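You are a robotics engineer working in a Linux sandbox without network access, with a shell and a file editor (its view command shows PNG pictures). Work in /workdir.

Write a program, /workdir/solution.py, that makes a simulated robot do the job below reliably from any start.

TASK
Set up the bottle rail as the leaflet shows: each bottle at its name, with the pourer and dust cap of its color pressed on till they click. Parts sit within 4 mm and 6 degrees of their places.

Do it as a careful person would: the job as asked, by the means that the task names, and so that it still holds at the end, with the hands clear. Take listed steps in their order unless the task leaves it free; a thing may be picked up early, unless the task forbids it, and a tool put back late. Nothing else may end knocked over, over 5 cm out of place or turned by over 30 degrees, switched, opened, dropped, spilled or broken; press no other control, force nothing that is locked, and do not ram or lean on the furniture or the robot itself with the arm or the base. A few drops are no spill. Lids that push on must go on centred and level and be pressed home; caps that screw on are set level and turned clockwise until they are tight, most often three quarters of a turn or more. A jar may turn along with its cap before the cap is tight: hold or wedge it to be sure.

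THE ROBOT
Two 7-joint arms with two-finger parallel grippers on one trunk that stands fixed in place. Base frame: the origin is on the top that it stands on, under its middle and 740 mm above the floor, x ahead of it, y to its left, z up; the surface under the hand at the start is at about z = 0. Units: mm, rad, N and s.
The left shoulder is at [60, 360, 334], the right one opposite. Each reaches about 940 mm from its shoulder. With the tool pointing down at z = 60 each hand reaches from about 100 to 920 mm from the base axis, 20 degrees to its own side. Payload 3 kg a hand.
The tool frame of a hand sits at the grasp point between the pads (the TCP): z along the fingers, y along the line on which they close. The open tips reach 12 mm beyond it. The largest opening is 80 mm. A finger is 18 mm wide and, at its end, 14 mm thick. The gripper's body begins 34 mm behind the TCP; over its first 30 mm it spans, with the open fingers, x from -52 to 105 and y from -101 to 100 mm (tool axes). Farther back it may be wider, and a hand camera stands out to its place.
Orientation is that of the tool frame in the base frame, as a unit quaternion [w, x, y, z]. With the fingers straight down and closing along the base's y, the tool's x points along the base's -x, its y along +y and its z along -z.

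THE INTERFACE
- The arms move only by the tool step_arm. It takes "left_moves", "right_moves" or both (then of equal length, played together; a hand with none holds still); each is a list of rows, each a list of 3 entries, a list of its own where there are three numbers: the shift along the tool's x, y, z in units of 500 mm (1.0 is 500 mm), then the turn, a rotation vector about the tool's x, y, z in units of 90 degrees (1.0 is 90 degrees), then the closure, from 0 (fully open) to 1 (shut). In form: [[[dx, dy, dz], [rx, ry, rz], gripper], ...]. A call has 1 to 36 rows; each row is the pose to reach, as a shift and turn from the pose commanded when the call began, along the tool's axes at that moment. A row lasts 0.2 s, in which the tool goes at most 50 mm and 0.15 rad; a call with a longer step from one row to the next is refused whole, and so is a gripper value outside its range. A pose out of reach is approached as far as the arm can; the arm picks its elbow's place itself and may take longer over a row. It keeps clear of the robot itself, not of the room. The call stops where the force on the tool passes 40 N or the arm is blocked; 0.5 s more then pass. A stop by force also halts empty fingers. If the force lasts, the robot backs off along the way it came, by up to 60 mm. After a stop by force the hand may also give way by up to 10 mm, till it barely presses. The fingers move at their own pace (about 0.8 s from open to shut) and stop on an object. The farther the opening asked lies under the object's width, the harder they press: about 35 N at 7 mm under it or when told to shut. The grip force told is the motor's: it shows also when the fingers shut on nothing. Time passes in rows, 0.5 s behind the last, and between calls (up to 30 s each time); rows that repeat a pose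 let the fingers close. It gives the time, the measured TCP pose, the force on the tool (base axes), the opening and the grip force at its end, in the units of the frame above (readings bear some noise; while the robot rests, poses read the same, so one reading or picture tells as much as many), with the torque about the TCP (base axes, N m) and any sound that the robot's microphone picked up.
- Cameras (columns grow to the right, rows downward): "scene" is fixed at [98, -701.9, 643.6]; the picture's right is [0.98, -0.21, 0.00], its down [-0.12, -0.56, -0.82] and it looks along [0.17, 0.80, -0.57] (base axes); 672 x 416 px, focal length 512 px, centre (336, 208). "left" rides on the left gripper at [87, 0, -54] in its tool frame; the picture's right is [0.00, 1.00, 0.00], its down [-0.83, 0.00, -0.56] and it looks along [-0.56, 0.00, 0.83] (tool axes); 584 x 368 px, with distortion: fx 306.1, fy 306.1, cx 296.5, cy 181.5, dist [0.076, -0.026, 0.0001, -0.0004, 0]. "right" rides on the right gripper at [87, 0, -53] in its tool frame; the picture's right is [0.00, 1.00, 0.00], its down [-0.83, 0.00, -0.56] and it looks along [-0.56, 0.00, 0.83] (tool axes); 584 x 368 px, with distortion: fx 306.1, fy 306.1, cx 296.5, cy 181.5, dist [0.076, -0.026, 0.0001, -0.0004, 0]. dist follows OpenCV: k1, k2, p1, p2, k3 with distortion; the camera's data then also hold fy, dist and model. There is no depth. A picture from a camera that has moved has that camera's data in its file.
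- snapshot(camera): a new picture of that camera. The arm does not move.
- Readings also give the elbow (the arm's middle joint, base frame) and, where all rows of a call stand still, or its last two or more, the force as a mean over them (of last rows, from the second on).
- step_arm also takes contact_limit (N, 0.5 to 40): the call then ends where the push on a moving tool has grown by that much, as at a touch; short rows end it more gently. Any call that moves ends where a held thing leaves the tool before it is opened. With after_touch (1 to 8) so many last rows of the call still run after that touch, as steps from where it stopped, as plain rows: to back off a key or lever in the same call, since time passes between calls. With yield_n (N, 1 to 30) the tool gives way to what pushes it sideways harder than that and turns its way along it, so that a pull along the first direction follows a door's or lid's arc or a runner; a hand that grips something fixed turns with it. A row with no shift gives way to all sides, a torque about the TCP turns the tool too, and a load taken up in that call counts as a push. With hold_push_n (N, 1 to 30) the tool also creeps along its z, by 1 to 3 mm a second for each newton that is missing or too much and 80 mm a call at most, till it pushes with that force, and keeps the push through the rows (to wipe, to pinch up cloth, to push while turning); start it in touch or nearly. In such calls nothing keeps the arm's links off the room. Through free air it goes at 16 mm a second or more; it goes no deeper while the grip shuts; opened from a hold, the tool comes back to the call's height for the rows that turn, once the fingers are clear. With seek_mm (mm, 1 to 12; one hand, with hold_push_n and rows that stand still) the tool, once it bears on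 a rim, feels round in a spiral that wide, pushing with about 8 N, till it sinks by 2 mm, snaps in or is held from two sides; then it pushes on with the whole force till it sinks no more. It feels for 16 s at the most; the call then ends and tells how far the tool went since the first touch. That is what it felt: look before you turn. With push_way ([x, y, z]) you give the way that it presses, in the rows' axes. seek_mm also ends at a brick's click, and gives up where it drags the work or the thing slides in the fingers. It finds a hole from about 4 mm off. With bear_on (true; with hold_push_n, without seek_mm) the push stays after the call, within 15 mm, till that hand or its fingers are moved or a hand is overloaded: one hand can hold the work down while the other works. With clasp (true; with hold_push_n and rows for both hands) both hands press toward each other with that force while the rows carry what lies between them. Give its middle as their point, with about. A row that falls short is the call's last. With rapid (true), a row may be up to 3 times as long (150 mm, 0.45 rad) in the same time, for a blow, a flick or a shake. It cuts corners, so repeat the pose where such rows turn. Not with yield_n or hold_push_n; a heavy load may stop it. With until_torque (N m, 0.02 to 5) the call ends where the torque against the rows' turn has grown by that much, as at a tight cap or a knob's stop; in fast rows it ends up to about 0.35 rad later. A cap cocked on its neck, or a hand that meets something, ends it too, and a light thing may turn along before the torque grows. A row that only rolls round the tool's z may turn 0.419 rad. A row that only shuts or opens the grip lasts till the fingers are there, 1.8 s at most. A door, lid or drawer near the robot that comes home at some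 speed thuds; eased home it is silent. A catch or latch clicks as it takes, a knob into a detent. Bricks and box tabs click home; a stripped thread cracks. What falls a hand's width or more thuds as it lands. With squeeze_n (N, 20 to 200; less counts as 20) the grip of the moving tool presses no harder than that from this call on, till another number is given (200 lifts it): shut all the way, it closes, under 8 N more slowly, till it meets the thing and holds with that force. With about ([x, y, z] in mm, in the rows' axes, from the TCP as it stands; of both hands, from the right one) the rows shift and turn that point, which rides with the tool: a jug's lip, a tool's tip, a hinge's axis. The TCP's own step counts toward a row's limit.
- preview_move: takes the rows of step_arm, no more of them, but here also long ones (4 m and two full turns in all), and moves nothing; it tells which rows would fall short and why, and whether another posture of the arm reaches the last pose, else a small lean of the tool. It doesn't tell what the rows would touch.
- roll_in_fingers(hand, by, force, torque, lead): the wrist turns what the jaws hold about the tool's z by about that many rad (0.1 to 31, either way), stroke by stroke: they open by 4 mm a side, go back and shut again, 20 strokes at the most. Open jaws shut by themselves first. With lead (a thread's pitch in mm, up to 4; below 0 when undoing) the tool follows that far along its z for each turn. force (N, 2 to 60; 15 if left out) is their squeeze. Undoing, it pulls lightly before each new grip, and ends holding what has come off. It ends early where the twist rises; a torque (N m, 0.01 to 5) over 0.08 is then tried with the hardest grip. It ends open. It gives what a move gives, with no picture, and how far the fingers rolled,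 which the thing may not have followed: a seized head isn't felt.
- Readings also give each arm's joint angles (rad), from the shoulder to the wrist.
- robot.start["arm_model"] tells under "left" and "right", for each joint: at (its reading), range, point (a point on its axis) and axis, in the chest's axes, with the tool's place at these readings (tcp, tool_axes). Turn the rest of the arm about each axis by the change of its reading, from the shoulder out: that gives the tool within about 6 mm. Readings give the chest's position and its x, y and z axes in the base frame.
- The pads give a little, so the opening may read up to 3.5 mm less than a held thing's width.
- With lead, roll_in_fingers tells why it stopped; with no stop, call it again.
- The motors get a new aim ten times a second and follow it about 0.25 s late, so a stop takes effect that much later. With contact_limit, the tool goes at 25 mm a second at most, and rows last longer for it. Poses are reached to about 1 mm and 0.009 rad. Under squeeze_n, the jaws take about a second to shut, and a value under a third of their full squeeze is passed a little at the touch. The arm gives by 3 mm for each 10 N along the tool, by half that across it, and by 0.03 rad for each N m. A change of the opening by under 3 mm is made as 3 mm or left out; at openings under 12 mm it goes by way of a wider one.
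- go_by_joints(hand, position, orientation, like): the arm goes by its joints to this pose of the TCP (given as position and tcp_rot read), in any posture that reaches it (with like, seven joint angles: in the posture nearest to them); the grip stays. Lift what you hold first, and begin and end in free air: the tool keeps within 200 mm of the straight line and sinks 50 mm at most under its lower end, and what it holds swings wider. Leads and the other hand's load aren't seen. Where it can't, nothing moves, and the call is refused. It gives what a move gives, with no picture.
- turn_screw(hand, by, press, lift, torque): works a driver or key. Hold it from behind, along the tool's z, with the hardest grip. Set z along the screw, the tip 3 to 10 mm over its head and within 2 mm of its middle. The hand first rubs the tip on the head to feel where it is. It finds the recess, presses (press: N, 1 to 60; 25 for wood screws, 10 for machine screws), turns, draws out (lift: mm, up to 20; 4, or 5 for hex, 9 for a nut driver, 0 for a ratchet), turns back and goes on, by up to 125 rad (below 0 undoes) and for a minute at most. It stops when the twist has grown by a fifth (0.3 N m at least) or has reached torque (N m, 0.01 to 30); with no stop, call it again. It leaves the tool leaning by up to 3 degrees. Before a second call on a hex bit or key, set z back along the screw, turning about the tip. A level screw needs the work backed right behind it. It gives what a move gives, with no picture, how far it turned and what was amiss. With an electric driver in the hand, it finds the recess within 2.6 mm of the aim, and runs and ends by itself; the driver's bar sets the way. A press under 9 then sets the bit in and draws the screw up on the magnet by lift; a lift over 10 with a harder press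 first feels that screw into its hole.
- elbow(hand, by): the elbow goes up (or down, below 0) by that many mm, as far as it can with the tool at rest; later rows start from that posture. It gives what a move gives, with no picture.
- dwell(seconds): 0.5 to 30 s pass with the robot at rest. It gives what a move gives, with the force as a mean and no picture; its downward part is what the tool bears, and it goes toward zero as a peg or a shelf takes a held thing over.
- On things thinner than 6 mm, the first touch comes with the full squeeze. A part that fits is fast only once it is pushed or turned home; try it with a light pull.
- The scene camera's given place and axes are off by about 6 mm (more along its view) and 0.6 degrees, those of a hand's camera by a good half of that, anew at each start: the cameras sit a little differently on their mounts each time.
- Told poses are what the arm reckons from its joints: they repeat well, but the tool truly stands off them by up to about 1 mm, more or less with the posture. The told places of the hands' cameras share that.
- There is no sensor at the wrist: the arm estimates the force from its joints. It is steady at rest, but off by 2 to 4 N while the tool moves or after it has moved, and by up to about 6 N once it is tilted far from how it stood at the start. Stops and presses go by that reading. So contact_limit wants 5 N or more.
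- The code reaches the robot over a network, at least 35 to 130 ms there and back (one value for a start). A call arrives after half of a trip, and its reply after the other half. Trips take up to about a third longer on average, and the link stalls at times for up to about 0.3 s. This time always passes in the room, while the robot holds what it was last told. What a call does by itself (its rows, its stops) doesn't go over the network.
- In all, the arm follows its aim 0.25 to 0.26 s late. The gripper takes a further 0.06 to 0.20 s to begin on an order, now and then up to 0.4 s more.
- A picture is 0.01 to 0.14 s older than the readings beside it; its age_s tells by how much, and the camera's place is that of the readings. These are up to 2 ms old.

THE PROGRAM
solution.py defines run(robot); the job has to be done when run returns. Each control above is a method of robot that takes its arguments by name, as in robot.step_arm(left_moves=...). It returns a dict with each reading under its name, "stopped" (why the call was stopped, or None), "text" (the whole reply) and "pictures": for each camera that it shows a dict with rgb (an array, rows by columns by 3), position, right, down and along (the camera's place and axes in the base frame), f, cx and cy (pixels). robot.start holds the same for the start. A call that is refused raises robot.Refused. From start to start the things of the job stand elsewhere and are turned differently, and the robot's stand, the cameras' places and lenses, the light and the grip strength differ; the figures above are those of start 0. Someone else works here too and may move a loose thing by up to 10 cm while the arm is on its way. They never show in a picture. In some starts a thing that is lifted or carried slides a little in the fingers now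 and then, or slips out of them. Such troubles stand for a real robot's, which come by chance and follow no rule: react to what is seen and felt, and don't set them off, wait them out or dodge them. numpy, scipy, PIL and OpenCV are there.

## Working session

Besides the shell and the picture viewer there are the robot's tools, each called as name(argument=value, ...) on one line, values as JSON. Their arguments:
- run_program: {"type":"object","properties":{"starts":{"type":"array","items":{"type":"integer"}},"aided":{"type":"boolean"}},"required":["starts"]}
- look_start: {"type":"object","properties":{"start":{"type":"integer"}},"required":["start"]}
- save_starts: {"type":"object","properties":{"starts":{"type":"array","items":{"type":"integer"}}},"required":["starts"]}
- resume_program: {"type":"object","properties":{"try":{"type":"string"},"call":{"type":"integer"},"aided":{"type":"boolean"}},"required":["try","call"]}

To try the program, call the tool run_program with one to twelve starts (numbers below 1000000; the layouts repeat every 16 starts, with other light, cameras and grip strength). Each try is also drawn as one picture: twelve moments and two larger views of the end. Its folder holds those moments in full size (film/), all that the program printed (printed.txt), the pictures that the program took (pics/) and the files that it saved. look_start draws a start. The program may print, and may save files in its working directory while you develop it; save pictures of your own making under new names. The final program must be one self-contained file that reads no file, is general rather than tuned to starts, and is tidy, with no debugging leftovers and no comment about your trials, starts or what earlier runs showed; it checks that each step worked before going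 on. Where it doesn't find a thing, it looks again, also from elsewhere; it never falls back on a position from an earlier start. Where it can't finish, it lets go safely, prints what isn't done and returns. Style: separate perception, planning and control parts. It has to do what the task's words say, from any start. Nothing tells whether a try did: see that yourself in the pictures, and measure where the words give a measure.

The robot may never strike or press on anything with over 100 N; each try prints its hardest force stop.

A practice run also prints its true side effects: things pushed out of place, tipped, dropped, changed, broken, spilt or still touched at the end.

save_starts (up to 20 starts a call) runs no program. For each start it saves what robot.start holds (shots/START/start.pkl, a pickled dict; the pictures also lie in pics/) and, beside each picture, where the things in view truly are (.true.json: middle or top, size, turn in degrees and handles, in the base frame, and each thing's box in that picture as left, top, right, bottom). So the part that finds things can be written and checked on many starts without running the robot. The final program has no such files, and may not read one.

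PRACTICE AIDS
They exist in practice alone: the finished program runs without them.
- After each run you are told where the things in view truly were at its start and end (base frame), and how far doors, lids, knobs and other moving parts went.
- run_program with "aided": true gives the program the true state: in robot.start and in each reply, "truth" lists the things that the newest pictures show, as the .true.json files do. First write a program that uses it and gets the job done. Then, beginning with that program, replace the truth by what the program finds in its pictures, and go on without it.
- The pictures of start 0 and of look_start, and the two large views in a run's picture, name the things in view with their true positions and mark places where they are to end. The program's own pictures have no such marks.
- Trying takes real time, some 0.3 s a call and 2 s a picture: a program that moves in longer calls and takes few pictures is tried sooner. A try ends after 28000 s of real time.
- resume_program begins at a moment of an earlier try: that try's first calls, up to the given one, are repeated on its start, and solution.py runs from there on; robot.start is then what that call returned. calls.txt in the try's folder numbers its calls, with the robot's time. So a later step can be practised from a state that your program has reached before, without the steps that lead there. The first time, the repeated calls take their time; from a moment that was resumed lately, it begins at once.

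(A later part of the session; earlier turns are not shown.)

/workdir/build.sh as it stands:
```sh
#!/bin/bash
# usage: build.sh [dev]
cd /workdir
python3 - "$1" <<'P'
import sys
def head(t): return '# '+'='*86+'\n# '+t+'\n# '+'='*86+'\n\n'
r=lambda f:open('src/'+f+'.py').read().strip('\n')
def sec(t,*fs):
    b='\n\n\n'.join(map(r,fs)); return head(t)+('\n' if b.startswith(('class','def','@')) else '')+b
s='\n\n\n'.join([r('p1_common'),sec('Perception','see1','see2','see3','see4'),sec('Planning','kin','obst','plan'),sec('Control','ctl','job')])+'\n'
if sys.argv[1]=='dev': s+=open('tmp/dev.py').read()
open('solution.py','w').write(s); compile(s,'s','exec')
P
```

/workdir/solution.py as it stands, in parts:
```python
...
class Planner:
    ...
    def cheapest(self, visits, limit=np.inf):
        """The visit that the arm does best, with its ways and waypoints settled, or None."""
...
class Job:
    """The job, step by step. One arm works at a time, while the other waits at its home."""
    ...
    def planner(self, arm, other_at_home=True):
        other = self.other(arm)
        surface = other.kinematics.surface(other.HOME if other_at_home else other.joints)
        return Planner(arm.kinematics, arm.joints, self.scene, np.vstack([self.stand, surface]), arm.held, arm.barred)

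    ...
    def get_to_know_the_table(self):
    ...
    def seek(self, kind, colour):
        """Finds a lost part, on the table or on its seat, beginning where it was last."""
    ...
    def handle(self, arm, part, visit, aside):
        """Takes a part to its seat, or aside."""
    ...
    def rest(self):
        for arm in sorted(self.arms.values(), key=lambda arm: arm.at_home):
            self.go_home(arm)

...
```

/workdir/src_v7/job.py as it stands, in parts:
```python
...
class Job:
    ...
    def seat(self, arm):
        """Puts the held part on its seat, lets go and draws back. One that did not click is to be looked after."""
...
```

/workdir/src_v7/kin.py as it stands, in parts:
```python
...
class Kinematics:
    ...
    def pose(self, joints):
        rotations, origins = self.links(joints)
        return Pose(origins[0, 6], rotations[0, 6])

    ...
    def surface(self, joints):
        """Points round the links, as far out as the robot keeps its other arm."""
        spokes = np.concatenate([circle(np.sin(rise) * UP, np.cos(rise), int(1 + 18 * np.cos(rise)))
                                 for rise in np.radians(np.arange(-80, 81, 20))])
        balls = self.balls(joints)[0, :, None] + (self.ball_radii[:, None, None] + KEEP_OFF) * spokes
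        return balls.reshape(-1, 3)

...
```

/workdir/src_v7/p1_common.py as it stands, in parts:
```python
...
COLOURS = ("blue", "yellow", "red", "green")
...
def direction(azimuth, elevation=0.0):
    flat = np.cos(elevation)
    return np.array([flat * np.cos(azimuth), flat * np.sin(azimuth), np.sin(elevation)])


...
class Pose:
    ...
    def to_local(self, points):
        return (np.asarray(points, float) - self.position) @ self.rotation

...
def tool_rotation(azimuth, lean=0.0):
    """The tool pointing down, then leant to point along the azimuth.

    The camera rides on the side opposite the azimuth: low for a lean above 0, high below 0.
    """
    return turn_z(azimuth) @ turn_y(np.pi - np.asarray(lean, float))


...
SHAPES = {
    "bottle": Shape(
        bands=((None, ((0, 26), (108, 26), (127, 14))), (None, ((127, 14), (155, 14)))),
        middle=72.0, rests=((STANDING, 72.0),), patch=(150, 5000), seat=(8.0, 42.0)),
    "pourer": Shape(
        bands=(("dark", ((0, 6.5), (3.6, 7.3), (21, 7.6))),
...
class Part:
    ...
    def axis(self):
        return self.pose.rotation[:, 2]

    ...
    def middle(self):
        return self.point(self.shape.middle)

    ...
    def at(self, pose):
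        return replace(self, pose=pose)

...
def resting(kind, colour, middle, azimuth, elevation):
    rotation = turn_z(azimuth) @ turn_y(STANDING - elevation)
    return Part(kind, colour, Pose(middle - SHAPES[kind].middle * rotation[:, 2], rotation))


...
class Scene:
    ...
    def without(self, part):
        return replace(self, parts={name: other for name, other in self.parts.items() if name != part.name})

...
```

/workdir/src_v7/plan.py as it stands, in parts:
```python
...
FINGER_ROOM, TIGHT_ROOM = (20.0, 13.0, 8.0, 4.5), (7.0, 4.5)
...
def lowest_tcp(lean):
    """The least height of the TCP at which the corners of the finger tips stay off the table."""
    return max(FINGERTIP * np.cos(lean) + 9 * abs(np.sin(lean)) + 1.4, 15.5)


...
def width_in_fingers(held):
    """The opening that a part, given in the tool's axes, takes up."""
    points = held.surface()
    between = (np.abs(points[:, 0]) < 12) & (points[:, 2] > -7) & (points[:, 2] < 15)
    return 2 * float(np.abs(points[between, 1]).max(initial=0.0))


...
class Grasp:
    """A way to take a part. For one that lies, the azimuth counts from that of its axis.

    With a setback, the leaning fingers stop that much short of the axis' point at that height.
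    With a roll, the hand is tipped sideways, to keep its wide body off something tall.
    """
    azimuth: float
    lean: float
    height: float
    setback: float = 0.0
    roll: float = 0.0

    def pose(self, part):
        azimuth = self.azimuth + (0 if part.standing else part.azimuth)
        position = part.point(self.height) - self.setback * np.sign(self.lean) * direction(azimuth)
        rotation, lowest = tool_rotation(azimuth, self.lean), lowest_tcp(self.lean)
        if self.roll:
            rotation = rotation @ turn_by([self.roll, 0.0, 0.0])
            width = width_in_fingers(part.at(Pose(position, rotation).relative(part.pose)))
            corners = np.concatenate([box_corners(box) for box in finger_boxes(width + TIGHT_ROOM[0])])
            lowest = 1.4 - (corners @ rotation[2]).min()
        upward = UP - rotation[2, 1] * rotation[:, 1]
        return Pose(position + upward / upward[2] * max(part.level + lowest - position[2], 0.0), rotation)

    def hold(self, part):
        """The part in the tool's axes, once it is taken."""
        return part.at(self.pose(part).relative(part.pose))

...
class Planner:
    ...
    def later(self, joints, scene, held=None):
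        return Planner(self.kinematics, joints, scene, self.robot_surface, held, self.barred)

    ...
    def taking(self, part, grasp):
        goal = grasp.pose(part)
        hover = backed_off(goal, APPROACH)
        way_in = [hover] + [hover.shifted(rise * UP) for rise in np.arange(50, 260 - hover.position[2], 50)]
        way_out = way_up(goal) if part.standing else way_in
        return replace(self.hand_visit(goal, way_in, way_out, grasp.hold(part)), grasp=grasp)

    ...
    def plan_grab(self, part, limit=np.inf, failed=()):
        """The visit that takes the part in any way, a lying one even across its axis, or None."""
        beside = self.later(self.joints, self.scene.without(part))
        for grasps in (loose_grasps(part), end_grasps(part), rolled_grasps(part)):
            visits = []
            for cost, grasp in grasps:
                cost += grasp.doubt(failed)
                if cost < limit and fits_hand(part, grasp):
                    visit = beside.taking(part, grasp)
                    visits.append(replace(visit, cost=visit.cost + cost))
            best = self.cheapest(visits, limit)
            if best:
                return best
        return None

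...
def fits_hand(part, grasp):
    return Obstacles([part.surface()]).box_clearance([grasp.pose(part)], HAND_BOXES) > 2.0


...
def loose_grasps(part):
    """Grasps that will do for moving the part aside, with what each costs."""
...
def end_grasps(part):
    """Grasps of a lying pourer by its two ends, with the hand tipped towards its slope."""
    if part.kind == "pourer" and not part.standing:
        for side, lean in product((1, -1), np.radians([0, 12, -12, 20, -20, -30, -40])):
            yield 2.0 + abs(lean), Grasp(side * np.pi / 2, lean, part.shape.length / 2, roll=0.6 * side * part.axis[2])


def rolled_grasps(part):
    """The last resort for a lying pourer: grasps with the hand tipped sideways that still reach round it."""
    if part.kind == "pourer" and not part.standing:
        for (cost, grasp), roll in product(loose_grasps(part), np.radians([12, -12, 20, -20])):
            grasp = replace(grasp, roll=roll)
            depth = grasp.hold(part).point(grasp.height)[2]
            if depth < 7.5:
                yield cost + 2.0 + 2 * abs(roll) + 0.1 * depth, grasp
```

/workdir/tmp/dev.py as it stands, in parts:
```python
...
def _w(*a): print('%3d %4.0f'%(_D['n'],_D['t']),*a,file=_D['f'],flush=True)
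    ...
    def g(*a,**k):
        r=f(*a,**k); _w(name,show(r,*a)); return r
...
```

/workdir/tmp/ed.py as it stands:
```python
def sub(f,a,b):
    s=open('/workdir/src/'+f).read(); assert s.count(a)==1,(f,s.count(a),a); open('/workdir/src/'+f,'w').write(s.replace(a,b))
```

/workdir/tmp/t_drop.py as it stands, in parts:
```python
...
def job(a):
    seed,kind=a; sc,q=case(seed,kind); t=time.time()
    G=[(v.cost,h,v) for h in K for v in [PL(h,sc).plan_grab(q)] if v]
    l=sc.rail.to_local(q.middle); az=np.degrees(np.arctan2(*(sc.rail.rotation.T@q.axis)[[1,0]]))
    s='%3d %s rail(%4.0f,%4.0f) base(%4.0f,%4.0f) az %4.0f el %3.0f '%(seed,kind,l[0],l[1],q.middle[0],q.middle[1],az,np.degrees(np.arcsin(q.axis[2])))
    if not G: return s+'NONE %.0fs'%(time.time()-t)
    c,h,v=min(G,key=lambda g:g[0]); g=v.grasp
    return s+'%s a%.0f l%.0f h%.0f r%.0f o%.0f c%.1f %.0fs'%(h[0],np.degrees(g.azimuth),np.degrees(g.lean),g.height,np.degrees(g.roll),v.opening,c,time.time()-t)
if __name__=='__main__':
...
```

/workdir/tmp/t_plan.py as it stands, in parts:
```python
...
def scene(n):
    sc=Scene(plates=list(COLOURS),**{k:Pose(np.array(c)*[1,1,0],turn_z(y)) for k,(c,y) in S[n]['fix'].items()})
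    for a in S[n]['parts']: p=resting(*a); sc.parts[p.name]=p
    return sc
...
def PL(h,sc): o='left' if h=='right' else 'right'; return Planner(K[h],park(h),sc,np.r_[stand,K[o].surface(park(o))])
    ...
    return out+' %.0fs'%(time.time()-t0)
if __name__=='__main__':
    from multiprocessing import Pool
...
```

```bash
cd /workdir/tmp; cat lib.py | head -40; cat > t_moved.py <<'E'
from t_plan import *
def case(seed,kind):
    rng=np.random.default_rng(seed); sc=scene(seed%16)
    cs=[c for c in COLOURS if kind!='pourer' or not sc.parts[c+' pourer'].standing]
    if not cs: return None,None
    c=cs[rng.integers(len(cs))]; order=list(SHAPES)
    for k in SHAPES:
        for cc in COLOURS:
            p=sc.parts[cc+' '+k]
            if order.index(k)<order.index(kind) or (k==kind and cc!=c): sc.parts[p.name]=p.at(Pose(sc.seat(p),np.eye(3)))
    p=sc.parts.pop(c+' '+kind); tree=cKDTree(np.concatenate(sc.surface()+[stand]))
    for _ in range(200):
        d=rng.uniform(50,100)*direction(rng.uniform(-np.pi,np.pi))
        q=p.at(Pose(p.pose.position+d,p.pose.rotation))
        q=resting(kind,c,q.middle,q.azimuth+rng.uniform(-.5,.5),np.arcsin(q.axis[2]))
        m=q.middle; l=sc.rail.to_local(q.surface()); lf=sc.leaflet.to_local(m)
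        if tree.query(q.surface())[0].min()>12 and not ((np.abs(l[:,:2])<[152,42]).all(1)).any() and not (np.abs(lf[:2])<[210,96]).all() and not (np.abs(sc.block.to_local(m)[:2])<[102,24]).all(): break
    sc.parts[q.name]=q; return sc,q
def job(a):
    seed,kind=a; sc,q=case(seed,kind); t=time.time()
    if not q: return '%d skip'%seed
    G=[]
    for h in ('right','left'):
        v=PL(h,sc).plan_grab(q)
        if v: G.append((v.cost,h,v)); break
    l=sc.rail.to_local(q.middle); az=np.degrees(np.arctan2(*(sc.rail.rotation.T@q.axis)[[1,0]]))
    s='%3d %s rail(%4.0f,%4.0f) base(%4.0f,%4.0f) az %4.0f el %3.0f '%(seed,kind,l[0],l[1],q.middle[0],q.middle[1],az,np.degrees(np.arcsin(q.axis[2])))
    if not G: return s+'NONE %.0fs'%(time.time()-t)
    c,h,v=min(G,key=lambda g:g[0]); g=v.grasp
    return s+'%s a%.0f l%.0f h%.0f r%.0f o%.0f c%.1f %.0fs'%(h[0],np.degrees(g.azimuth),np.degrees(g.lean),g.height,np.degrees(g.roll),v.opening,c,time.time()-t)
if __name__=='__main__':
    from multiprocessing import Pool
    for s in Pool(2).imap(job,[(n,sys.argv[1]) for n in eval(sys.argv[2])]): print(s,flush=True)
E
export OMP_NUM_THREADS=1 OPENBLAS_NUM_THREADS=1; time python3 t_moved.py cap 'range(160)' > moved_cap.txt; grep -c . moved_cap.txt; grep NONE moved_cap.txt
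```

```text
import sys,os; sys.path.insert(0,'/workdir/tmp')
from data import *; from base import q2R
from mont import mont
for f in ('p1_common.py','see1.py','see2.py','see3.py','see4.py','kin.py','obst.py','plan.py','ctl.py','job.py'):
    if os.path.exists('/workdir/src/'+f): exec(compile(open('/workdir/src/'+f).read(),'/workdir/src/'+f,'exec'))
np.set_printoptions(suppress=True,linewidth=200)
def told(p): 
    R=np.array([p['right'],p['down'],p['along']]).T; u,_,v=np.linalg.svd(R); return Pose(np.array(p['position'],float),u@v)
def tcp(o,h): return Pose(np.array(o[h+'_position']),q2R(o[h+'_tcp_rot']))
def calibrated(L,start=None,verbose=False):
    """list of pictures with .tag .hand .truth"""
    o0=start or L[-1][2]; out=[]; M={}
    for h in ('left','right'):
        p=o0['pictures'][h]; t=tcp(o0,h).relative(told(p)); m,s=calibrate_mount(Picture(p,t,ORIGIN,o0[h+'_gripper_width'])); M[h]=(t,m)
        if verbose: print(h,np.round(m.position,1),round(s,2),end=' ')
    for tag,h,o in L:
        if h not in M: continue
        t,m=M[h]; p=o['pictures'][h]; tool=tcp(o,h); pic=Picture(p,tool.carry(m),tool,o.get(h+'_gripper_width',80)); pic.tag,pic.hand,pic.truth=tag,h,{x['name']:x for x in o.get('truth',[])}; out.append(pic)
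    return out
def draw(pic,pose,edges,z=4,box=None,im=None):
    if im is None: im=cv2.resize(np.clip(pic.rgb,0,255).astype(np.uint8)[...,::-1],None,fx=z,fy=z,interpolation=cv2.INTER_CUBIC)
    for e in edges:
        for u in pic.project(pose.to_base(e.points)): cv2.circle(im,tuple(np.round((u+.5)*z-.5).astype(int).tolist()),1,(255,0,255),-1)
    return im if box is None else im[max(0,box[1])*z:box[3]*z,max(0,box[0])*z:box[2]*z]
def ortho(pic,o,ex,ey,xr,yr,res,step=5):
    from cam import grid
    X,Y=np.meshgrid(np.arange(xr[0],xr[1],res),np.arange(yr[1],yr[0],-res)); uv=pic.project(np.array(o)+X[...,None]*ex+Y[...,None]*ey).astype(np.float32)
    return grid(cv2.remap(np.clip(pic.rgb,0,255).astype(np.uint8)[...,::-1],uv[...,0],uv[...,1],cv2.INTER_CUBIC),xr,yr,res,step)
BN={'blue':'light rum','yellow':'gold rum','red':'dark rum','green':'lime juice'}
def tname(kind,c): return 'small %s bottle'%BN[c] if kind=='bottle' else c+(' pourer' if kind=='pourer' else ' dust cap')
def perr(p,t):
    c=p.point(p.shape.length/2); yaw=np.degrees(np.arctan2(p.axis[1],p.axis[0])); tilt=np.degrees(np.arccos(p.axis[2]))
    return c-t['centre'],tilt-t['tilt'],((yaw-t['yaw']+180)%360-180 if p.kind=='cap' and t['tilt']>45 else 0)
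def looks(run):
    out={}
    for e in pickle.load(open('/workdir/runs/%s/looks.pkl'%run,'rb')):
        p=Picture(dict(rgb=e['rgb'],f=e['focal'][0],fy=e['focal'][1],cx=e['centre'][0],cy=e['centre'][1],dist=e['dist']),Pose(*e['camera']),Pose(*e['tool']),e['opening'])
        P=lambda a:a and Part(a[0],a[1],Pose(*a[2]),a[3])
        p.n,p.hand,p.by,p.truth,p.held,p.seated,p.run=e['n'],e['hand'],e['by'],e['truth'],P(e['held']),e['seated'],run
        p.scene=Scene(plates=e['plates'],parts={P(a).name:P(a) for a in e['parts']},**{k:v and Pose(*v) for k,v in e['fix'].items()}); out[p.n]=p
Still running in the background as job /tmp/bash_jobs.1000/83519c9f2001 (pid 12302).
```

```bash
cd /workdir/tmp; grep -c . moved_cap.txt; grep NONE moved_cap.txt; echo; awk '{print}' moved_cap.txt | grep -E 'c([4-9]|1[0-9])\.' | head -30
```

```text
160
 30 cap rail( 513, 204) base( 108,-241) az  -20 el  -4 NONE 5s
 34 cap rail(-273,-438) base( 100,-319) az  -81 el  -4 NONE 11s
 37 cap rail(-331,-368) base( 178,-410) az  -49 el  -4 NONE 4s

 66 cap rail(-218,-361) base( 144,-236) az  101 el  -4 r a165 l12 h16 r0 o45 c4.3 4s
 98 cap rail(-319,-257) base(  32,-145) az   -2 el  -4 r a165 l20 h16 r0 o45 c4.1 4s
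101 cap rail(-198, -26) base( 148, -44) az  145 el  -4 r a225 l12 h16 r0 o55 c4.5 5s
114 cap rail(-208,-375) base( 156,-249) az  -78 el  -4 r a330 l12 h16 r0 o51 c5.2 4s
```

```bash
cd /workdir/tmp; cat > t_80.py <<'E'
from t_plan import *
sc0=scene(0)
print(sc0.rail.position, np.degrees(np.arctan2(sc0.rail.rotation[1,0],sc0.rail.rotation[0,0])))
for n,p in sc0.parts.items(): print(n,p.middle.round(),round(np.degrees(p.azimuth)))
def mk(az):
    sc=scene(0)
    for k in SHAPES:
        for cc in COLOURS:
            p=sc.parts[cc+' '+k]; sc.parts[p.name]=p.at(Pose(sc.seat(p),np.eye(3)))
    q=resting('cap','yellow',np.array([138,-4,8.]),np.radians(az),-.07); sc.parts[q.name]=q; return sc,q
def job(az):
    sc,q=mk(az); out='%d '%az
    for h in K:
        pl=PL(h,sc); beside=pl.later(pl.joints,sc.without(q))
        ok=[(c,g) for c,g in loose_grasps(q) if fits_hand(q,g) and np.isfinite(beside.taking(q,g).cost)]
        v=pl.plan_grab(q)
        out+='%s hand-ok %d %s -> %s | '%(h,len(ok),[(round(np.degrees(g.azimuth+q.azimuth))%360,round(np.degrees(g.lean))) for c,g in ok][:8],v and round(v.cost,1))
    return out
if __name__=='__main__':
    from multiprocessing import Pool
    for s in Pool(2).imap(job,range(0,360,30)): print(s,flush=True)
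E
export OMP_NUM_THREADS=1 OPENBLAS_NUM_THREADS=1; time python3 t_80.py; ls ../runs/039_start80/pics | tail -8
```

```text
[338.  52.   0.] 9.0
blue bottle [262. 373.  68.] 0
yellow bottle [437. 215.  68.] 0
red bottle [307. 266.  68.] 0
green bottle [394. 327.  68.] 0
blue pourer [ 355. -269.   35.] 0
yellow pourer [ 387. -118.   17.] -70
red pourer [ 422. -273.   17.] -77
green pourer [ 356. -219.   35.] 0
blue cap [ 173. -189.    8.] 90
yellow cap [184. -77.   8.] -135
red cap [278. -72.   8.] 14
green cap [ 279. -166.    8.] 125
0 left hand-ok 1 [(45, 12)] -> None | right hand-ok 1 [(45, 12)] -> None | 
30 left hand-ok 1 [(45, 12)] -> None | right hand-ok 1 [(45, 12)] -> None | 
60 left hand-ok 1 [(45, 12)] -> None | right hand-ok 1 [(45, 12)] -> None | 
90 left hand-ok 1 [(45, 12)] -> None | right hand-ok 1 [(45, 12)] -> None | 
120 left hand-ok 1 [(45, 12)] -> None | right hand-ok 1 [(45, 12)] -> None | 
150 left hand-ok 1 [(45, 12)] -> None | right hand-ok 1 [(45, 12)] -> None | 
180 left hand-ok 1 [(45, 12)] -> None | right hand-ok 1 [(45, 12)] -> None | 
210 left hand-ok 1 [(45, 12)] -> None | right hand-ok 1 [(45, 12)] -> None | 
240 left hand-ok 1 [(45, 12)] -> None | right hand-ok 1 [(45, 12)] -> None | 
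270 left hand-ok 1 [(45, 12)] -> None | right hand-ok 1 [(45, 12)] -> None | 
300 left hand-ok 1 [(45, 12)] -> None | right hand-ok 1 [(45, 12)] -> None | 
330 left hand-ok 1 [(45, 12)] -> None | right hand-ok 1 [(45, 12)] -> None | 
497_right.json
497_right.png
505_right.json
505_right.png
509_right.json
509_right.png
512_right.json
512_right.png
real	1m27.656s
user	2m27.423s
sys	0m15.153s
```

```bash
cd /workdir; cat tmp/ed.py
```

```text
def sub(f,a,b):
    s=open('/workdir/src/'+f).read(); assert s.count(a)==1,(f,s.count(a),a); open('/workdir/src/'+f,'w').write(s.replace(a,b))
```

```bash
cd /workdir; cat tmp/dev.py; ls tmp/hack_*; cat tmp/show.sh tmp/sum.sh
```

```text
# ---- development logging only
import pickle, time as _time, traceback
np.set_printoptions(suppress=True, linewidth=200)
_BN={'blue':'light rum','yellow':'gold rum','red':'dark rum','green':'lime juice'}
_D=dict(f=None,truth={},log=[],link=None,pic=None,t=0,n=0)
def _w(*a): print('%3d %4.0f'%(_D['n'],_D['t']),*a,file=_D['f'],flush=True)
def _tn(p): return 'small %s bottle'%_BN[p.colour] if p.kind=='bottle' else p.colour+(' pourer' if p.kind=='pourer' else ' dust cap')
def _err(p,axes=None):
    t=_D['truth'].get(_tn(p))
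    if not t: return ''
    e=p.point(p.shape.length/2)-t['centre']
    w=unit((p.middle-_D['pic'].camera.position)*[1,1,0]); e=np.array([e@w,e@np.cross(UP,w),e[2]])
    return 'err(depth,lat,z) %s tilt %.0f/%.0f'%(e.round(1),np.degrees(np.arccos(np.clip(p.axis[2],-1,1))),t['tilt'])+(' yaw %.0f/%.0f'%(np.degrees(p.azimuth),t['yaw']) if p.kind=='cap' and not p.standing else '')
_call=Link.call
def _logged_call(self,control,**kw):
    h=kw.get('hand') or kw.get('camera') or ('left' if 'left_moves' in kw else 'right'); q0=np.array(self.readings[h+'_joint angles']); t0=self.readings['time_s']
    try: r=_call(self,control,**kw)
    except Mishap as m: _w('  REFUSED',control,h,m,kw.get('position'),kw.get('like'),q0); raise
    _D['n']+=1; R=self.readings; _D['t']=R['time_s']; q=np.array(R[h+'_joint angles'])
    if control=='snapshot':
        old=_D['truth']; new={t['name']:t for t in r.get('truth',[])}
        _D['truth']=new; _D.setdefault('all',{})
        for n,t in new.items():
            o=_D['all'].get(n)
            if o and np.linalg.norm(np.subtract(o['centre'],t['centre']))>3 and not any(a.held and _tn(a.held)==n for a in _D['job'].arms.values()): _w('  (truth moved)',n,o['centre'],'->',t['centre'],t['tilt'])
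            _D['all'][n]=t
    x=(' STOP '+r['stopped'][:150] if r.get('stopped') else '')+(' HEARD '+str(r['heard']) if r.get('heard') else '')+(' OUT-OF-REACH' if 'out of reach' in r['text'] else '')
    if control=='go_by_joints': _w('  gj',h[0],np.round(kw['position']),'dq %.2f dt %.1f off %.2f'%(np.abs(q-q0).max(),R['time_s']-t0,np.abs(q-kw['like']).max()),q.round(2),x)
    if control=='step_arm': _w('  st',h[0],len(kw[h+'_moves']),kw.get('contact_limit',''),R[h+'_position'],'F',R[h+'_contact_force'],'w',R[h+'_gripper_width'],R[h+'_grasp_force'],q.round(2),x)
    return r
Link.call=_logged_call
_look=Arm.look
def _logged_look(self):
    p=_look(self); q=copy.copy(p); q.__dict__.pop('maps',None); q.rgb=q.rgb.astype(np.uint8)
    P=lambda a:(a.position,a.rotation); T=lambda a:(a.kind,a.colour,P(a.pose),a.score); sc=_D['job'].scene
    _D['log'].append(dict(n=_D['n'],hand=self.hand,by=[f.name for f in traceback.extract_stack()[-4:-1]],rgb=q.rgb,camera=P(p.camera),tool=P(p.tool),opening=p.opening,joints=self.joints,focal=p.focal,centre=p.centre,dist=p.distortion,truth=_D['truth'],held=self.held and T(self.held),parts=[T(a) for a in sc.parts.values()],fix={k:getattr(sc,k) and P(getattr(sc,k)) for k in ('rail','block','leaflet')},plates=sc.plates,seated=set(_D['job'].seated)))
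    _D['pic']=p; return p
Arm.look=_logged_look
def _wrap(name,show):
    f=globals()[name]
    def g(*a,**k):
        r=f(*a,**k); _w(name,show(r,*a)); return r
    globals()[name]=g
_wrap('find_parts',lambda r,pics,*a:''.join('\n            %s %.2f %s'%(n,p.score,_err(p)) for n,p in r.items()))
_wrap('measure_held',lambda r,pic,h:'%s %.2f shift %s turn %.1f %s'%(r.name,r.score,(r.pose.position-h.pose.position).round(1),np.degrees(angle_between(r.axis,h.axis)),_err(r.at(pic.tool.carry(r.pose)))))
_wrap('measure_seated',lambda r,pic,p:'%s %.2f shift %s %s'%(r.name,r.score,(r.pose.position-p.pose.position).round(1),_err(r)))
_wrap('measure_rail',lambda r,pics,p:'%.2f n%d shift %s true %s got %s'%(r.support,r.points,(r.pose.position-p.position).round(1),(_D['truth'].get('bottle rail') or {}).get('centre'),r.pose.position.round(1)))
_wrap('find_fixture',lambda r,pics,n:'%s %.2f %s'%(n,r.support,r.pose.position.round(1)))
_wrap('calibrate_mount',lambda r,*a:'%.2f %s'%(r[1],r[0].position.round(1)))
_wrap('plan_move_aside',lambda r,*a:r and r.middle.round())
_choose=Job.choose
def _logged_choose(self,parts):
    t=_time.process_time(); r=_choose(self,parts)
    if r: a,p,v,s=r; _w('\n==== choose',a.hand,p.name,p.middle.round(),'aside' if s else '','az %.0f lean %.0f h %d open %.0f cost %.1f cpu %.0f'%(np.degrees(v.grasp.azimuth),np.degrees(v.grasp.lean),v.grasp.height,v.opening,v.cost,_time.process_time()-t))
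    return r
Job.choose=_logged_choose
_hold=Arm.take_hold
def _logged_hold(self,part): _w('take_hold %.2f'%part.score,_err(part)); return _hold(self,part)
Arm.take_hold=_logged_hold
_push=Job.put_on
def _logged_push(self,arm,goal): _w('push_home goal',goal.position.round(1),'slant %.0f'%np.degrees(angle_between(goal.rotation[:,2],-UP))); return _push(self,arm,goal)
Job.put_on=_logged_push
def _mishap_init(self,*a): Exception.__init__(self,*a); _w('MISHAP',*a)
Mishap.__init__=_mishap_init
_init=Job.__init__
def _job_init(self,robot): _D['job']=self; _init(self,robot)
Job.__init__=_job_init
_run=run
def run(robot):
    _D['f']=open('dev.txt','w'); t=_time.time()
    try: _run(robot)
    finally:
        pickle.dump(_D['log'],open('looks.pkl','wb')); _w('real %.0f cpu %.0f'%(_time.time()-t,_time.process_time()))
tmp/hack_end.py
tmp/hack_fall.py
tmp/hack_grip.py
tmp/hack_press.py
#!/bin/bash
# show.sh run from to : dev log without joint angles and neighbour lists
awk -v a=$2 -v b=$3 '{n=$1+0; if ($1 ~ /^[0-9]+$/) c=n; if (c>=a && c<=b) print}' /workdir/runs/$1/dev.txt | grep -v '^            ' | sed -E 's/ \[[- 0-9.]{30,}\] ?/ /; s/stopped in row/row/; s/\((left|right) hand\): //; s/the force on the tool changed by as much as was asked.*/limit/' | cut -c1-${4:-170}
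#!/bin/bash
# sum.sh runs... : mishaps and moved things per run
for r in "$@"; do echo "## $r: $(tail -1 /workdir/runs/$r/dev.txt)"; grep -E "MISHAP|REFUSED|aside|thud|OUT-OF" /workdir/runs/$r/dev.txt | grep -v "a move was refused: it found no way there; nothing moved$" | sed -E 's/ \[[- 0-9.]{30,}\] ?/ /; s/a move was refused: it found no way there; nothing moved//' | cut -c1-130; done
```

```bash
cd /workdir/tmp; python3 - <<'E'
from ed import sub
sub('plan.py','''    With a roll, the hand is tipped sideways, to keep its wide body off something tall.
    """''','''    With a roll, the hand is tipped sideways, to keep its wide body off something tall.
    With an offset, the hand stands that far to the side, and one finger sweeps the part in as they shut.
    """''')
sub('plan.py','''    roll: float = 0.0

''','''    roll: float = 0.0
    offset: float = 0.0

''')
sub('plan.py','''        rotation, lowest = tool_rotation(azimuth, self.lean), lowest_tcp(self.lean)
''','''        rotation, lowest = tool_rotation(azimuth, self.lean), lowest_tcp(self.lean)
        position = position + self.offset * rotation[:, 1]
''')
sub('plan.py','''(loose_grasps(part), end_grasps(part), rolled_grasps(part)):''','''(loose_grasps(part), end_grasps(part), sweeping_grasps(part), rolled_grasps(part)):''')
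sub('plan.py','''def rolled_grasps(part):''','''def sweeping_grasps(part):
    """Grasps of a lying part that leave the hand to one side of it, as far as the fingers open."""
    if not part.standing:
        for cost, grasp in loose_grasps(part):
            spare = (80 - FINGER_ROOM[-2] - width_in_fingers(grasp.hold(part))) / 2
            for share in (0.5, -0.5, 1.0, -1.0):
                yield cost + 1.0 + abs(share), replace(grasp, offset=share * spare)


def rolled_grasps(part):''')
E
cat > t_80.py <<'E'
from t_plan import *
def mk(az,xy=(138,-4)):
    sc=scene(0)
    for k in SHAPES:
        for cc in COLOURS:
            p=sc.parts[cc+' '+k]; sc.parts[p.name]=p.at(Pose(sc.seat(p),np.eye(3)))
    q=resting('cap','yellow',np.array([*xy,8.]),np.radians(az),-.07); sc.parts[q.name]=q; return sc,q
def job(az):
    sc,q=mk(az); out='%d '%az
    for h in K:
        pl=PL(h,sc); beside=pl.later(pl.joints,sc.without(q))
        ok=[(c,g) for c,g in sweeping_grasps(q) if fits_hand(q,g) and np.isfinite(beside.taking(q,g).cost)]
        t=time.time(); v=pl.plan_grab(q); t=time.time()-t
        out+='%s hand-ok %d -> %s %.0fs| '%(h,len(ok),v and (round(v.cost,1),round(np.degrees(v.grasp.azimuth+q.azimuth))%360,round(np.degrees(v.grasp.lean)),round(v.grasp.offset),round(v.opening)),t)
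    return out+str(sorted({(round(np.degrees(g.azimuth+q.azimuth))%360,round(np.degrees(g.lean))) for c,g in ok}))
if __name__=='__main__':
    from multiprocessing import Pool
    for s in Pool(2).imap(job,range(0,180,45)): print(s,flush=True)
E
export OMP_NUM_THREADS=1 OPENBLAS_NUM_THREADS=1; time python3 t_80.py
```

```text
0 left hand-ok 17 -> (np.float64(7.0), 30, 12, -10, 72) 16s| right hand-ok 17 -> (np.float64(5.1), 45, 0, 9, 66) 19s| [(30, 12), (30, 20), (45, 0), (45, 12), (165, -20), (180, -20), (180, 12)]
45 left hand-ok 15 -> None 16s| right hand-ok 15 -> (np.float64(3.3), 45, 0, 14, 64) 23s| [(30, 12), (30, 20), (45, 0), (45, 12), (60, 12), (165, -20)]
90 left hand-ok 14 -> None 20s| right hand-ok 14 -> (np.float64(5.1), 45, 0, 9, 74) 19s| [(30, 12), (30, 20), (45, 0), (45, 12), (165, -20)]
135 left hand-ok 15 -> None 17s| right hand-ok 15 -> (np.float64(4.9), 45, 0, 10, 72) 21s| [(30, 12), (30, 20), (45, 0), (45, 12), (165, -20)]
real	2m19.955s
user	4m12.965s
sys	0m16.945s
```

```bash
cd /workdir/tmp; cat hack_end.py; echo ----; cat hack_fall.py; export OMP_NUM_THREADS=1 OPENBLAS_NUM_THREADS=1; (python3 t_drop.py cap 'range(60)' > drop_cap.txt; python3 t_drop.py pourer 'range(60)' > drop_pourer.txt) 2>&1; grep -E 'NONE' drop_cap.txt drop_pourer.txt
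```

```text
# ---- test hack: take each pourer by its ends a few times
_count=Counter()
def _hack_handle(self,arm,part,visit,aside):
    if part.kind!='pourer' or part.standing or _count[part.name]>=3: return _handle(self,arm,part,visit,aside)
    _count[part.name]+=1; want=np.radians([0,-30,20,-12,12,-40,-20][sum(_count.values())%7]); best=None
    for a in self.arms.values():
        pl=self.planner(a); beside=pl.later(pl.joints,self.scene.without(part))
        v=pl.cheapest([replace(t,cost=t.cost+6*abs(g.lean-want)) for c,g in end_grasps(part) if fits_hand(part,g) for t in [beside.taking(part,g)]])
        if v and (not best or v.cost<best[1].cost): best=a,v
    _w('HACK ends',part.name,'el %.2f'%part.axis[2],best and best[1].grasp,best and best[1].opening)
    if not best: _count[part.name]=3; return
    _handle(self,best[0],part,best[1],True); self.tries[part.name]=0; self.moved_aside[part.name]=0
_handle=Job.handle; Job.handle=_hack_handle
def _hack_run(robot):
    job=Job(robot); job.get_to_know_the_table()
    for _ in range(14):
        try:
            todo=[p for p in job.scene.parts.values() if p.kind=='pourer' and not p.standing and _count[p.name]<3]
            if not todo: break
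            p=min(todo,key=lambda p:_count[p.name])
            if p.name in job.lost: job.seek(p.kind,p.colour); continue
            job.handle(None,p,None,True)
        except Mishap as m: print(m)
    job.rest()
_run=_hack_run
----

# ---- test hack: leave a pourer lying on the block, a cap on the rail, and force rolled grasps
_seat=Job.seat; _did=set()
_loose=loose_grasps
def _hack_handle(self,arm,part,visit,aside):
    spot=None
    if part.kind=='pourer' and not part.standing and 'roll' not in _did:
        _did.add('roll'); pl=self.planner(arm); beside=pl.later(pl.joints,self.scene.without(part))
        G=[(c,g) for c,g in rolled_grasps(part) if abs(g.roll)>0.3 and fits_hand(part,g)]
        v=pl.cheapest([replace(t,cost=t.cost+c) for c,g in G for t in [beside.taking(part,g)]])
        _w('HACK rolled',v and v.grasp,v and v.opening)
        if v: return _handle(self,arm,part,v,True)
    if part.kind=='pourer' and not part.standing and 'block' not in _did: spot='block'
    if part.kind=='cap' and not part.standing and 'rail' not in _did and not aside: spot='rail'
    if not spot: return _handle(self,arm,part,visit,aside)
    try: lay=self.take(arm,part,visit)
    except Mishap: self.recover(arm,part); return
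    best=None
    fx=self.scene.block if spot=='block' else self.scene.rail
    places=[(x,y,28) for x in (-88,-50,0,50,88) for y in (0,)] if spot=='block' else [(x,y,50) for x in (-74,0,74) for y in (-29,29)]
    for P in places:
        for t in np.radians(np.arange(0,360,30)):
            R=turn_z(t)@lay.pose.rotation; m=fx.to_base(P)+lay.middle[2]*UP
            moved=lay.at(Pose(m-lay.shape.middle*R[:,2],R))
            if not all(self.scene.bears(lay.at(moved.pose.shifted(s*moved.axis*[1,1,0]))) for s in ((-28,8) if spot=='block' else (-12,12))): continue
            if min(cKDTree(q.surface()).query(moved.surface())[0].min() for q in self.scene.parts.values())<3: continue
            v=self.planner(arm).plan_put_down(moved)
            if v and (not best or v.cost<best.cost): best=v
    _w('HACK leave on',spot,best and best.goal.position.round())
    if not best: self.seat(arm); return
    _did.add(spot); self.put_down(arm,best)
    self.scene=self.scene.without(lay); self.recover(arm,lay)
_handle=Job.handle; Job.handle=_hack_handle
Still running in the background as job /tmp/bash_jobs.1000/509635da2548 (pid 12450).
```

```bash
cd /workdir/tmp; wc -l drop_*.txt; cat drop_cap.txt | cut -c1-110
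```

```text
   60 drop_cap.txt
   80 drop_p.txt
   53 drop_pourer.txt
  193 total
  0 cap rail( 144, 116) base( 462, 189) az   29 el  -4 l a0 l0 h16 r0 o36 c1.7 10s
  1 cap rail( 133, -55) base( 162, 145) az  179 el  -4 NONE 51s
  2 cap rail(  46,  64) base( 355, 218) az -119 el  -4 l a30 l20 h16 r0 o51 c4.5 13s
  3 cap rail(-187, -19) base( 202, 332) az   43 el  -4 NONE 60s
  4 cap rail(-150, 104) base( 431, -72) az -148 el  -4 r a105 l0 h16 r0 o56 c2.8 10s
  5 cap rail(-205, -33) base( 145, -53) az  -59 el  -4 l a300 l-20 h16 r0 o57 c3.6 9s
  6 cap rail( 224,  37) base( 471,  63) az   91 el  -4 NONE 42s
  7 cap rail( -92, 105) base( 188, 217) az -178 el  -4 NONE 59s
  8 cap rail( 170, -30) base( 246,-152) az   68 el  -4 r a120 l20 h16 r0 o57 c5.1 11s
  9 cap rail(  99, 116) base( 396, 266) az  130 el  -4 l a0 l-35 h16 r0 o37 c1.8 14s
 10 cap rail(   6,-102) base( 319, 186) az -103 el  -4 r a180 l20 h16 r0 o37 c1.4 17s
 11 cap rail(-162, 120) base( 293, -71) az   70 el  -4 l a0 l-20 h16 r0 o37 c0.5 15s
 12 cap rail( -69, -75) base( 452, 149) az  -83 el  -4 l a180 l20 h16 r0 o80 c3.6 66s
 13 cap rail(-194, 125) base( 438, 283) az  137 el  -4 l a0 l-35 h16 r0 o37 c0.8 15s
 14 cap rail( 113,-122) base( 170, 271) az -171 el  -4 NONE 54s
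 15 cap rail(  33, -99) base( 267,  62) az  100 el  -4 r a0 l12 h16 r0 o36 c0.7 17s
 16 cap rail(  56,-134) base( 414, -72) az  126 el  -4 r a0 l12 h16 r0 o36 c0.6 14s
 17 cap rail(  51,  66) base( 207,   5) az   22 el  -4 r a240 l20 h16 r0 o57 c4.8 12s
 18 cap rail( 216,  18) base( 529, 193) az   45 el  -4 NONE 34s
 19 cap rail( -87,  61) base( 327, 305) az  152 el  -4 l a120 l20 h16 r0 o57 c4.6 40s
 20 cap rail( -42,-120) base( 389, 173) az   52 el  -4 l a180 l-35 h16 r0 o35 c1.0 13s
 21 cap rail(  60, 135) base( 310, 213) az  -54 el  -4 r a0 l0 h16 r0 o36 c0.9 13s
 22 cap rail( -19, 137) base( 304, 264) az  155 el  -4 r a270 l-20 h16 r0 o53 c2.3 18s
 23 cap rail(  71,  99) base( 351, 211) az -107 el  -4 r a0 l20 h16 r0 o36 c1.5 12s
 24 cap rail(-190,  68) base( 344, 208) az -155 el  -4 r a345 l-20 h16 r0 o45 c2.1 12s
 25 cap rail(-229, -86) base(  68,  64) az  177 el  -4 r a0 l12 h16 r0 o37 c2.5 17s
 26 cap rail(   9, -83) base( 313, 168) az  102 el  -4 l a0 l20 h16 r0 o36 c2.1 13s
 27 cap rail( 198,  81) base(  65, 211) az   49 el  -4 NONE 53s
 28 cap rail( 207,   9) base( 179, 244) az  -41 el  -4 NONE 45s
 29 cap rail(-171,-134) base( 177, 287) az   58 el  -4 r a150 l12 h16 r0 o68 c5.6 43s
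 30 cap rail( 130, 103) base( 314,  98) az   74 el  -4 r a180 l12 h16 r0 o37 c0.6 11s
 31 cap rail(  82,-129) base( 302,  16) az -141 el  -4 l a0 l-35 h16 r0 o37 c1.4 12s
 32 cap rail(  86, 132) base( 402, 196) az  159 el  -4 r a270 l-20 h16 r0 o53 c2.0 13s
 33 cap rail(  20, -83) base( 278, 141) az -158 el  -4 r a240 l20 h16 r0 o57 c3.6 11s
 34 cap rail(  -7,  81) base( 300, 228) az  130 el  -4 l a150 l12 h16 r0 o51 c3.5 14s
 35 cap rail( 144, -94) base( 351,  28) az -137 el  -4 r a30 l-20 h16 r0 o51 c2.2 8s
 36 cap rail( 173, -71) base( 170, 185) az   67 el  -4 r a210 l0 h16 r0 o80 c5.0 43s
 37 cap rail(-171,  58) base( 136,  44) az -137 el  -4 r a45 l20 h16 r0 o80 c7.6 31s
 38 cap rail( 199,-129) base( 371, -72) az  149 el  -4 l a75 l-20 h16 r0 o56 c3.6 10s
 39 cap rail(  36,  82) base( 316, 194) az -126 el  -4 r a30 l20 h16 r0 o51 c3.3 16s
 40 cap rail(  88, 118) base( 394, -70) az   81 el  -4 r a180 l12 h16 r0 o37 c1.0 11s
 41 cap rail( 107, 101) base( 404, 251) az  -58 el  -4 l a180 l-35 h16 r0 o35 c1.9 10s
 42 cap rail(-187, 133) base( 473, -77) az  -77 el  -4 l a135 l-20 h16 r0 o55 c2.3 10s
 43 cap rail(  40, -77) base( 289, 211) az  -44 el  -4 r a135 l20 h16 r0 o55 c3.8 11s
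 44 cap rail(-155, 100) base( 419, -43) az   95 el  -4 r a180 l0 h16 r0 o36 c1.5 10s
 45 cap rail(   5,  78) base( 370,  90) az -157 el  -4 r a75 l20 h16 r0 o56 c3.7 11s
 46 cap rail( 200,-116) base( 112, 207) az -177 el  -4 r a90 l12 h16 r0 o53 c2.7 27s
 47 cap rail( 215, -50) base( 455,  42) az  -87 el  -4 r a90 l0 h16 r0 o72 c4.7 42s
 48 cap rail(  70, 102) base( 391, 163) az   23 el  -4 l a240 l12 h16 r0 o57 c2.8 13s
 49 cap rail(  72,-136) base( 243, 206) az  -65 el  -4 r a165 l12 h16 r0 o45 c2.4 15s
 50 cap rail( 224, -29) base( 543, 148) az  -69 el  -4 NONE 33s
 51 cap rail( 132, -79) base( 355,  47) az  161 el  -4 r a270 l20 h16 r0 o53 c3.9 13s
 52 cap rail(  23, 131) base( 258, -51) az  159 el  -4 l a345 l-35 h16 r0 o45 c1.8 16s
 53 cap rail(-182,  47) base( 131,  28) az   89 el  -4 r a90 l0 h16 r0 o80 c6.4 36s
 54 cap rail(-190, -13) base(  82, 213) az   88 el  -4 NONE 44s
 55 cap rail(  -3,  71) base( 277, 183) az   74 el  -4 l a195 l20 h16 r0 o45 c2.9 12s
 56 cap rail(  20, -74) base( 202,  -2) az  128 el  -4 r a330 l12 h16 r0 o51 c3.8 11s
 57 cap rail( -49, -96) base( 248,  54) az  -25 el  -4 r a105 l12 h16 r0 o56 c2.6 10s
 58 cap rail( 159,-101) base( 168, 208) az  119 el  -4 r a330 l0 h16 r0 o51 c4.1 23s
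 59 cap rail(-144, -95) base( 432,  93) az   47 el  -4 l a165 l-20 h16 r0 o44 c2.6 8s
```

```bash
cd /workdir/tmp; grep -c NONE drop_pourer.txt; grep NONE drop_pourer.txt; cat > hack_sweep.py <<'E'

# ---- test hack: take each lying part with a sweeping grasp a few times
_count=Counter(); _rng=np.random.default_rng(1)
def _hack_handle(self,arm,part,visit,aside):
    _count[part.name]+=1; best=None
    G=[(c,g) for c,g in sweeping_grasps(part) if abs(g.offset)>14]; G=[G[i] for i in _rng.permutation(len(G))[:60]]
    for a in self.arms.values():
        if best: break
        pl=self.planner(a); beside=pl.later(pl.joints,self.scene.without(part))
        v=pl.cheapest([replace(t,cost=t.cost+_rng.random()) for c,g in G if fits_hand(part,g) for t in [beside.taking(part,g)]])
        if v: best=a,v
    _w('HACK sweep',part.name,'el %.2f'%part.axis[2],best and 'az %.0f lean %.0f h %.0f setback %.0f offset %.0f open %.0f'%(np.degrees(best[1].grasp.azimuth),np.degrees(best[1].grasp.lean),best[1].grasp.height,best[1].grasp.setback,best[1].grasp.offset,best[1].opening))
    if not best: _count[part.name]=3; return
    _handle(self,best[0],part,best[1],True); self.tries[part.name]=0; self.moved_aside[part.name]=0
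_handle=Job.handle; Job.handle=_hack_handle
def _hack_run(robot):
    job=Job(robot); job.get_to_know_the_table()
    for _ in range(16):
        try:
            todo=[p for p in job.scene.parts.values() if not p.standing and _count[p.name]<2]
            if not todo: break
            p=min(todo,key=lambda p:_count[p.name])
            if p.name in job.lost: job.seek(p.kind,p.colour); continue
            job.handle(None,p,None,True)
        except Mishap as m: print(m)
    job.rest()
_run=_hack_run
E
cd ..; ./build.sh dev; cat tmp/hack_sweep.py >> solution.py
```

```text
7
  3 pourer rail(-187, -19) base( 202, 332) az   43 el  21 NONE 67s
  6 pourer rail( 224,  37) base( 471,  63) az   91 el  -2 NONE 41s
 18 pourer rail( 216,  18) base( 529, 193) az   45 el  21 NONE 50s
 25 pourer rail(-229, -86) base(  68,  64) az  177 el  21 NONE 42s
 27 pourer rail( 198,  81) base(  65, 211) az   49 el  -2 NONE 55s
 47 pourer rail( 215, -50) base( 455,  42) az  -87 el  -2 NONE 47s
 50 pourer rail( -45, -66) base( 280,  78) az  168 el  -2 NONE 47s
```

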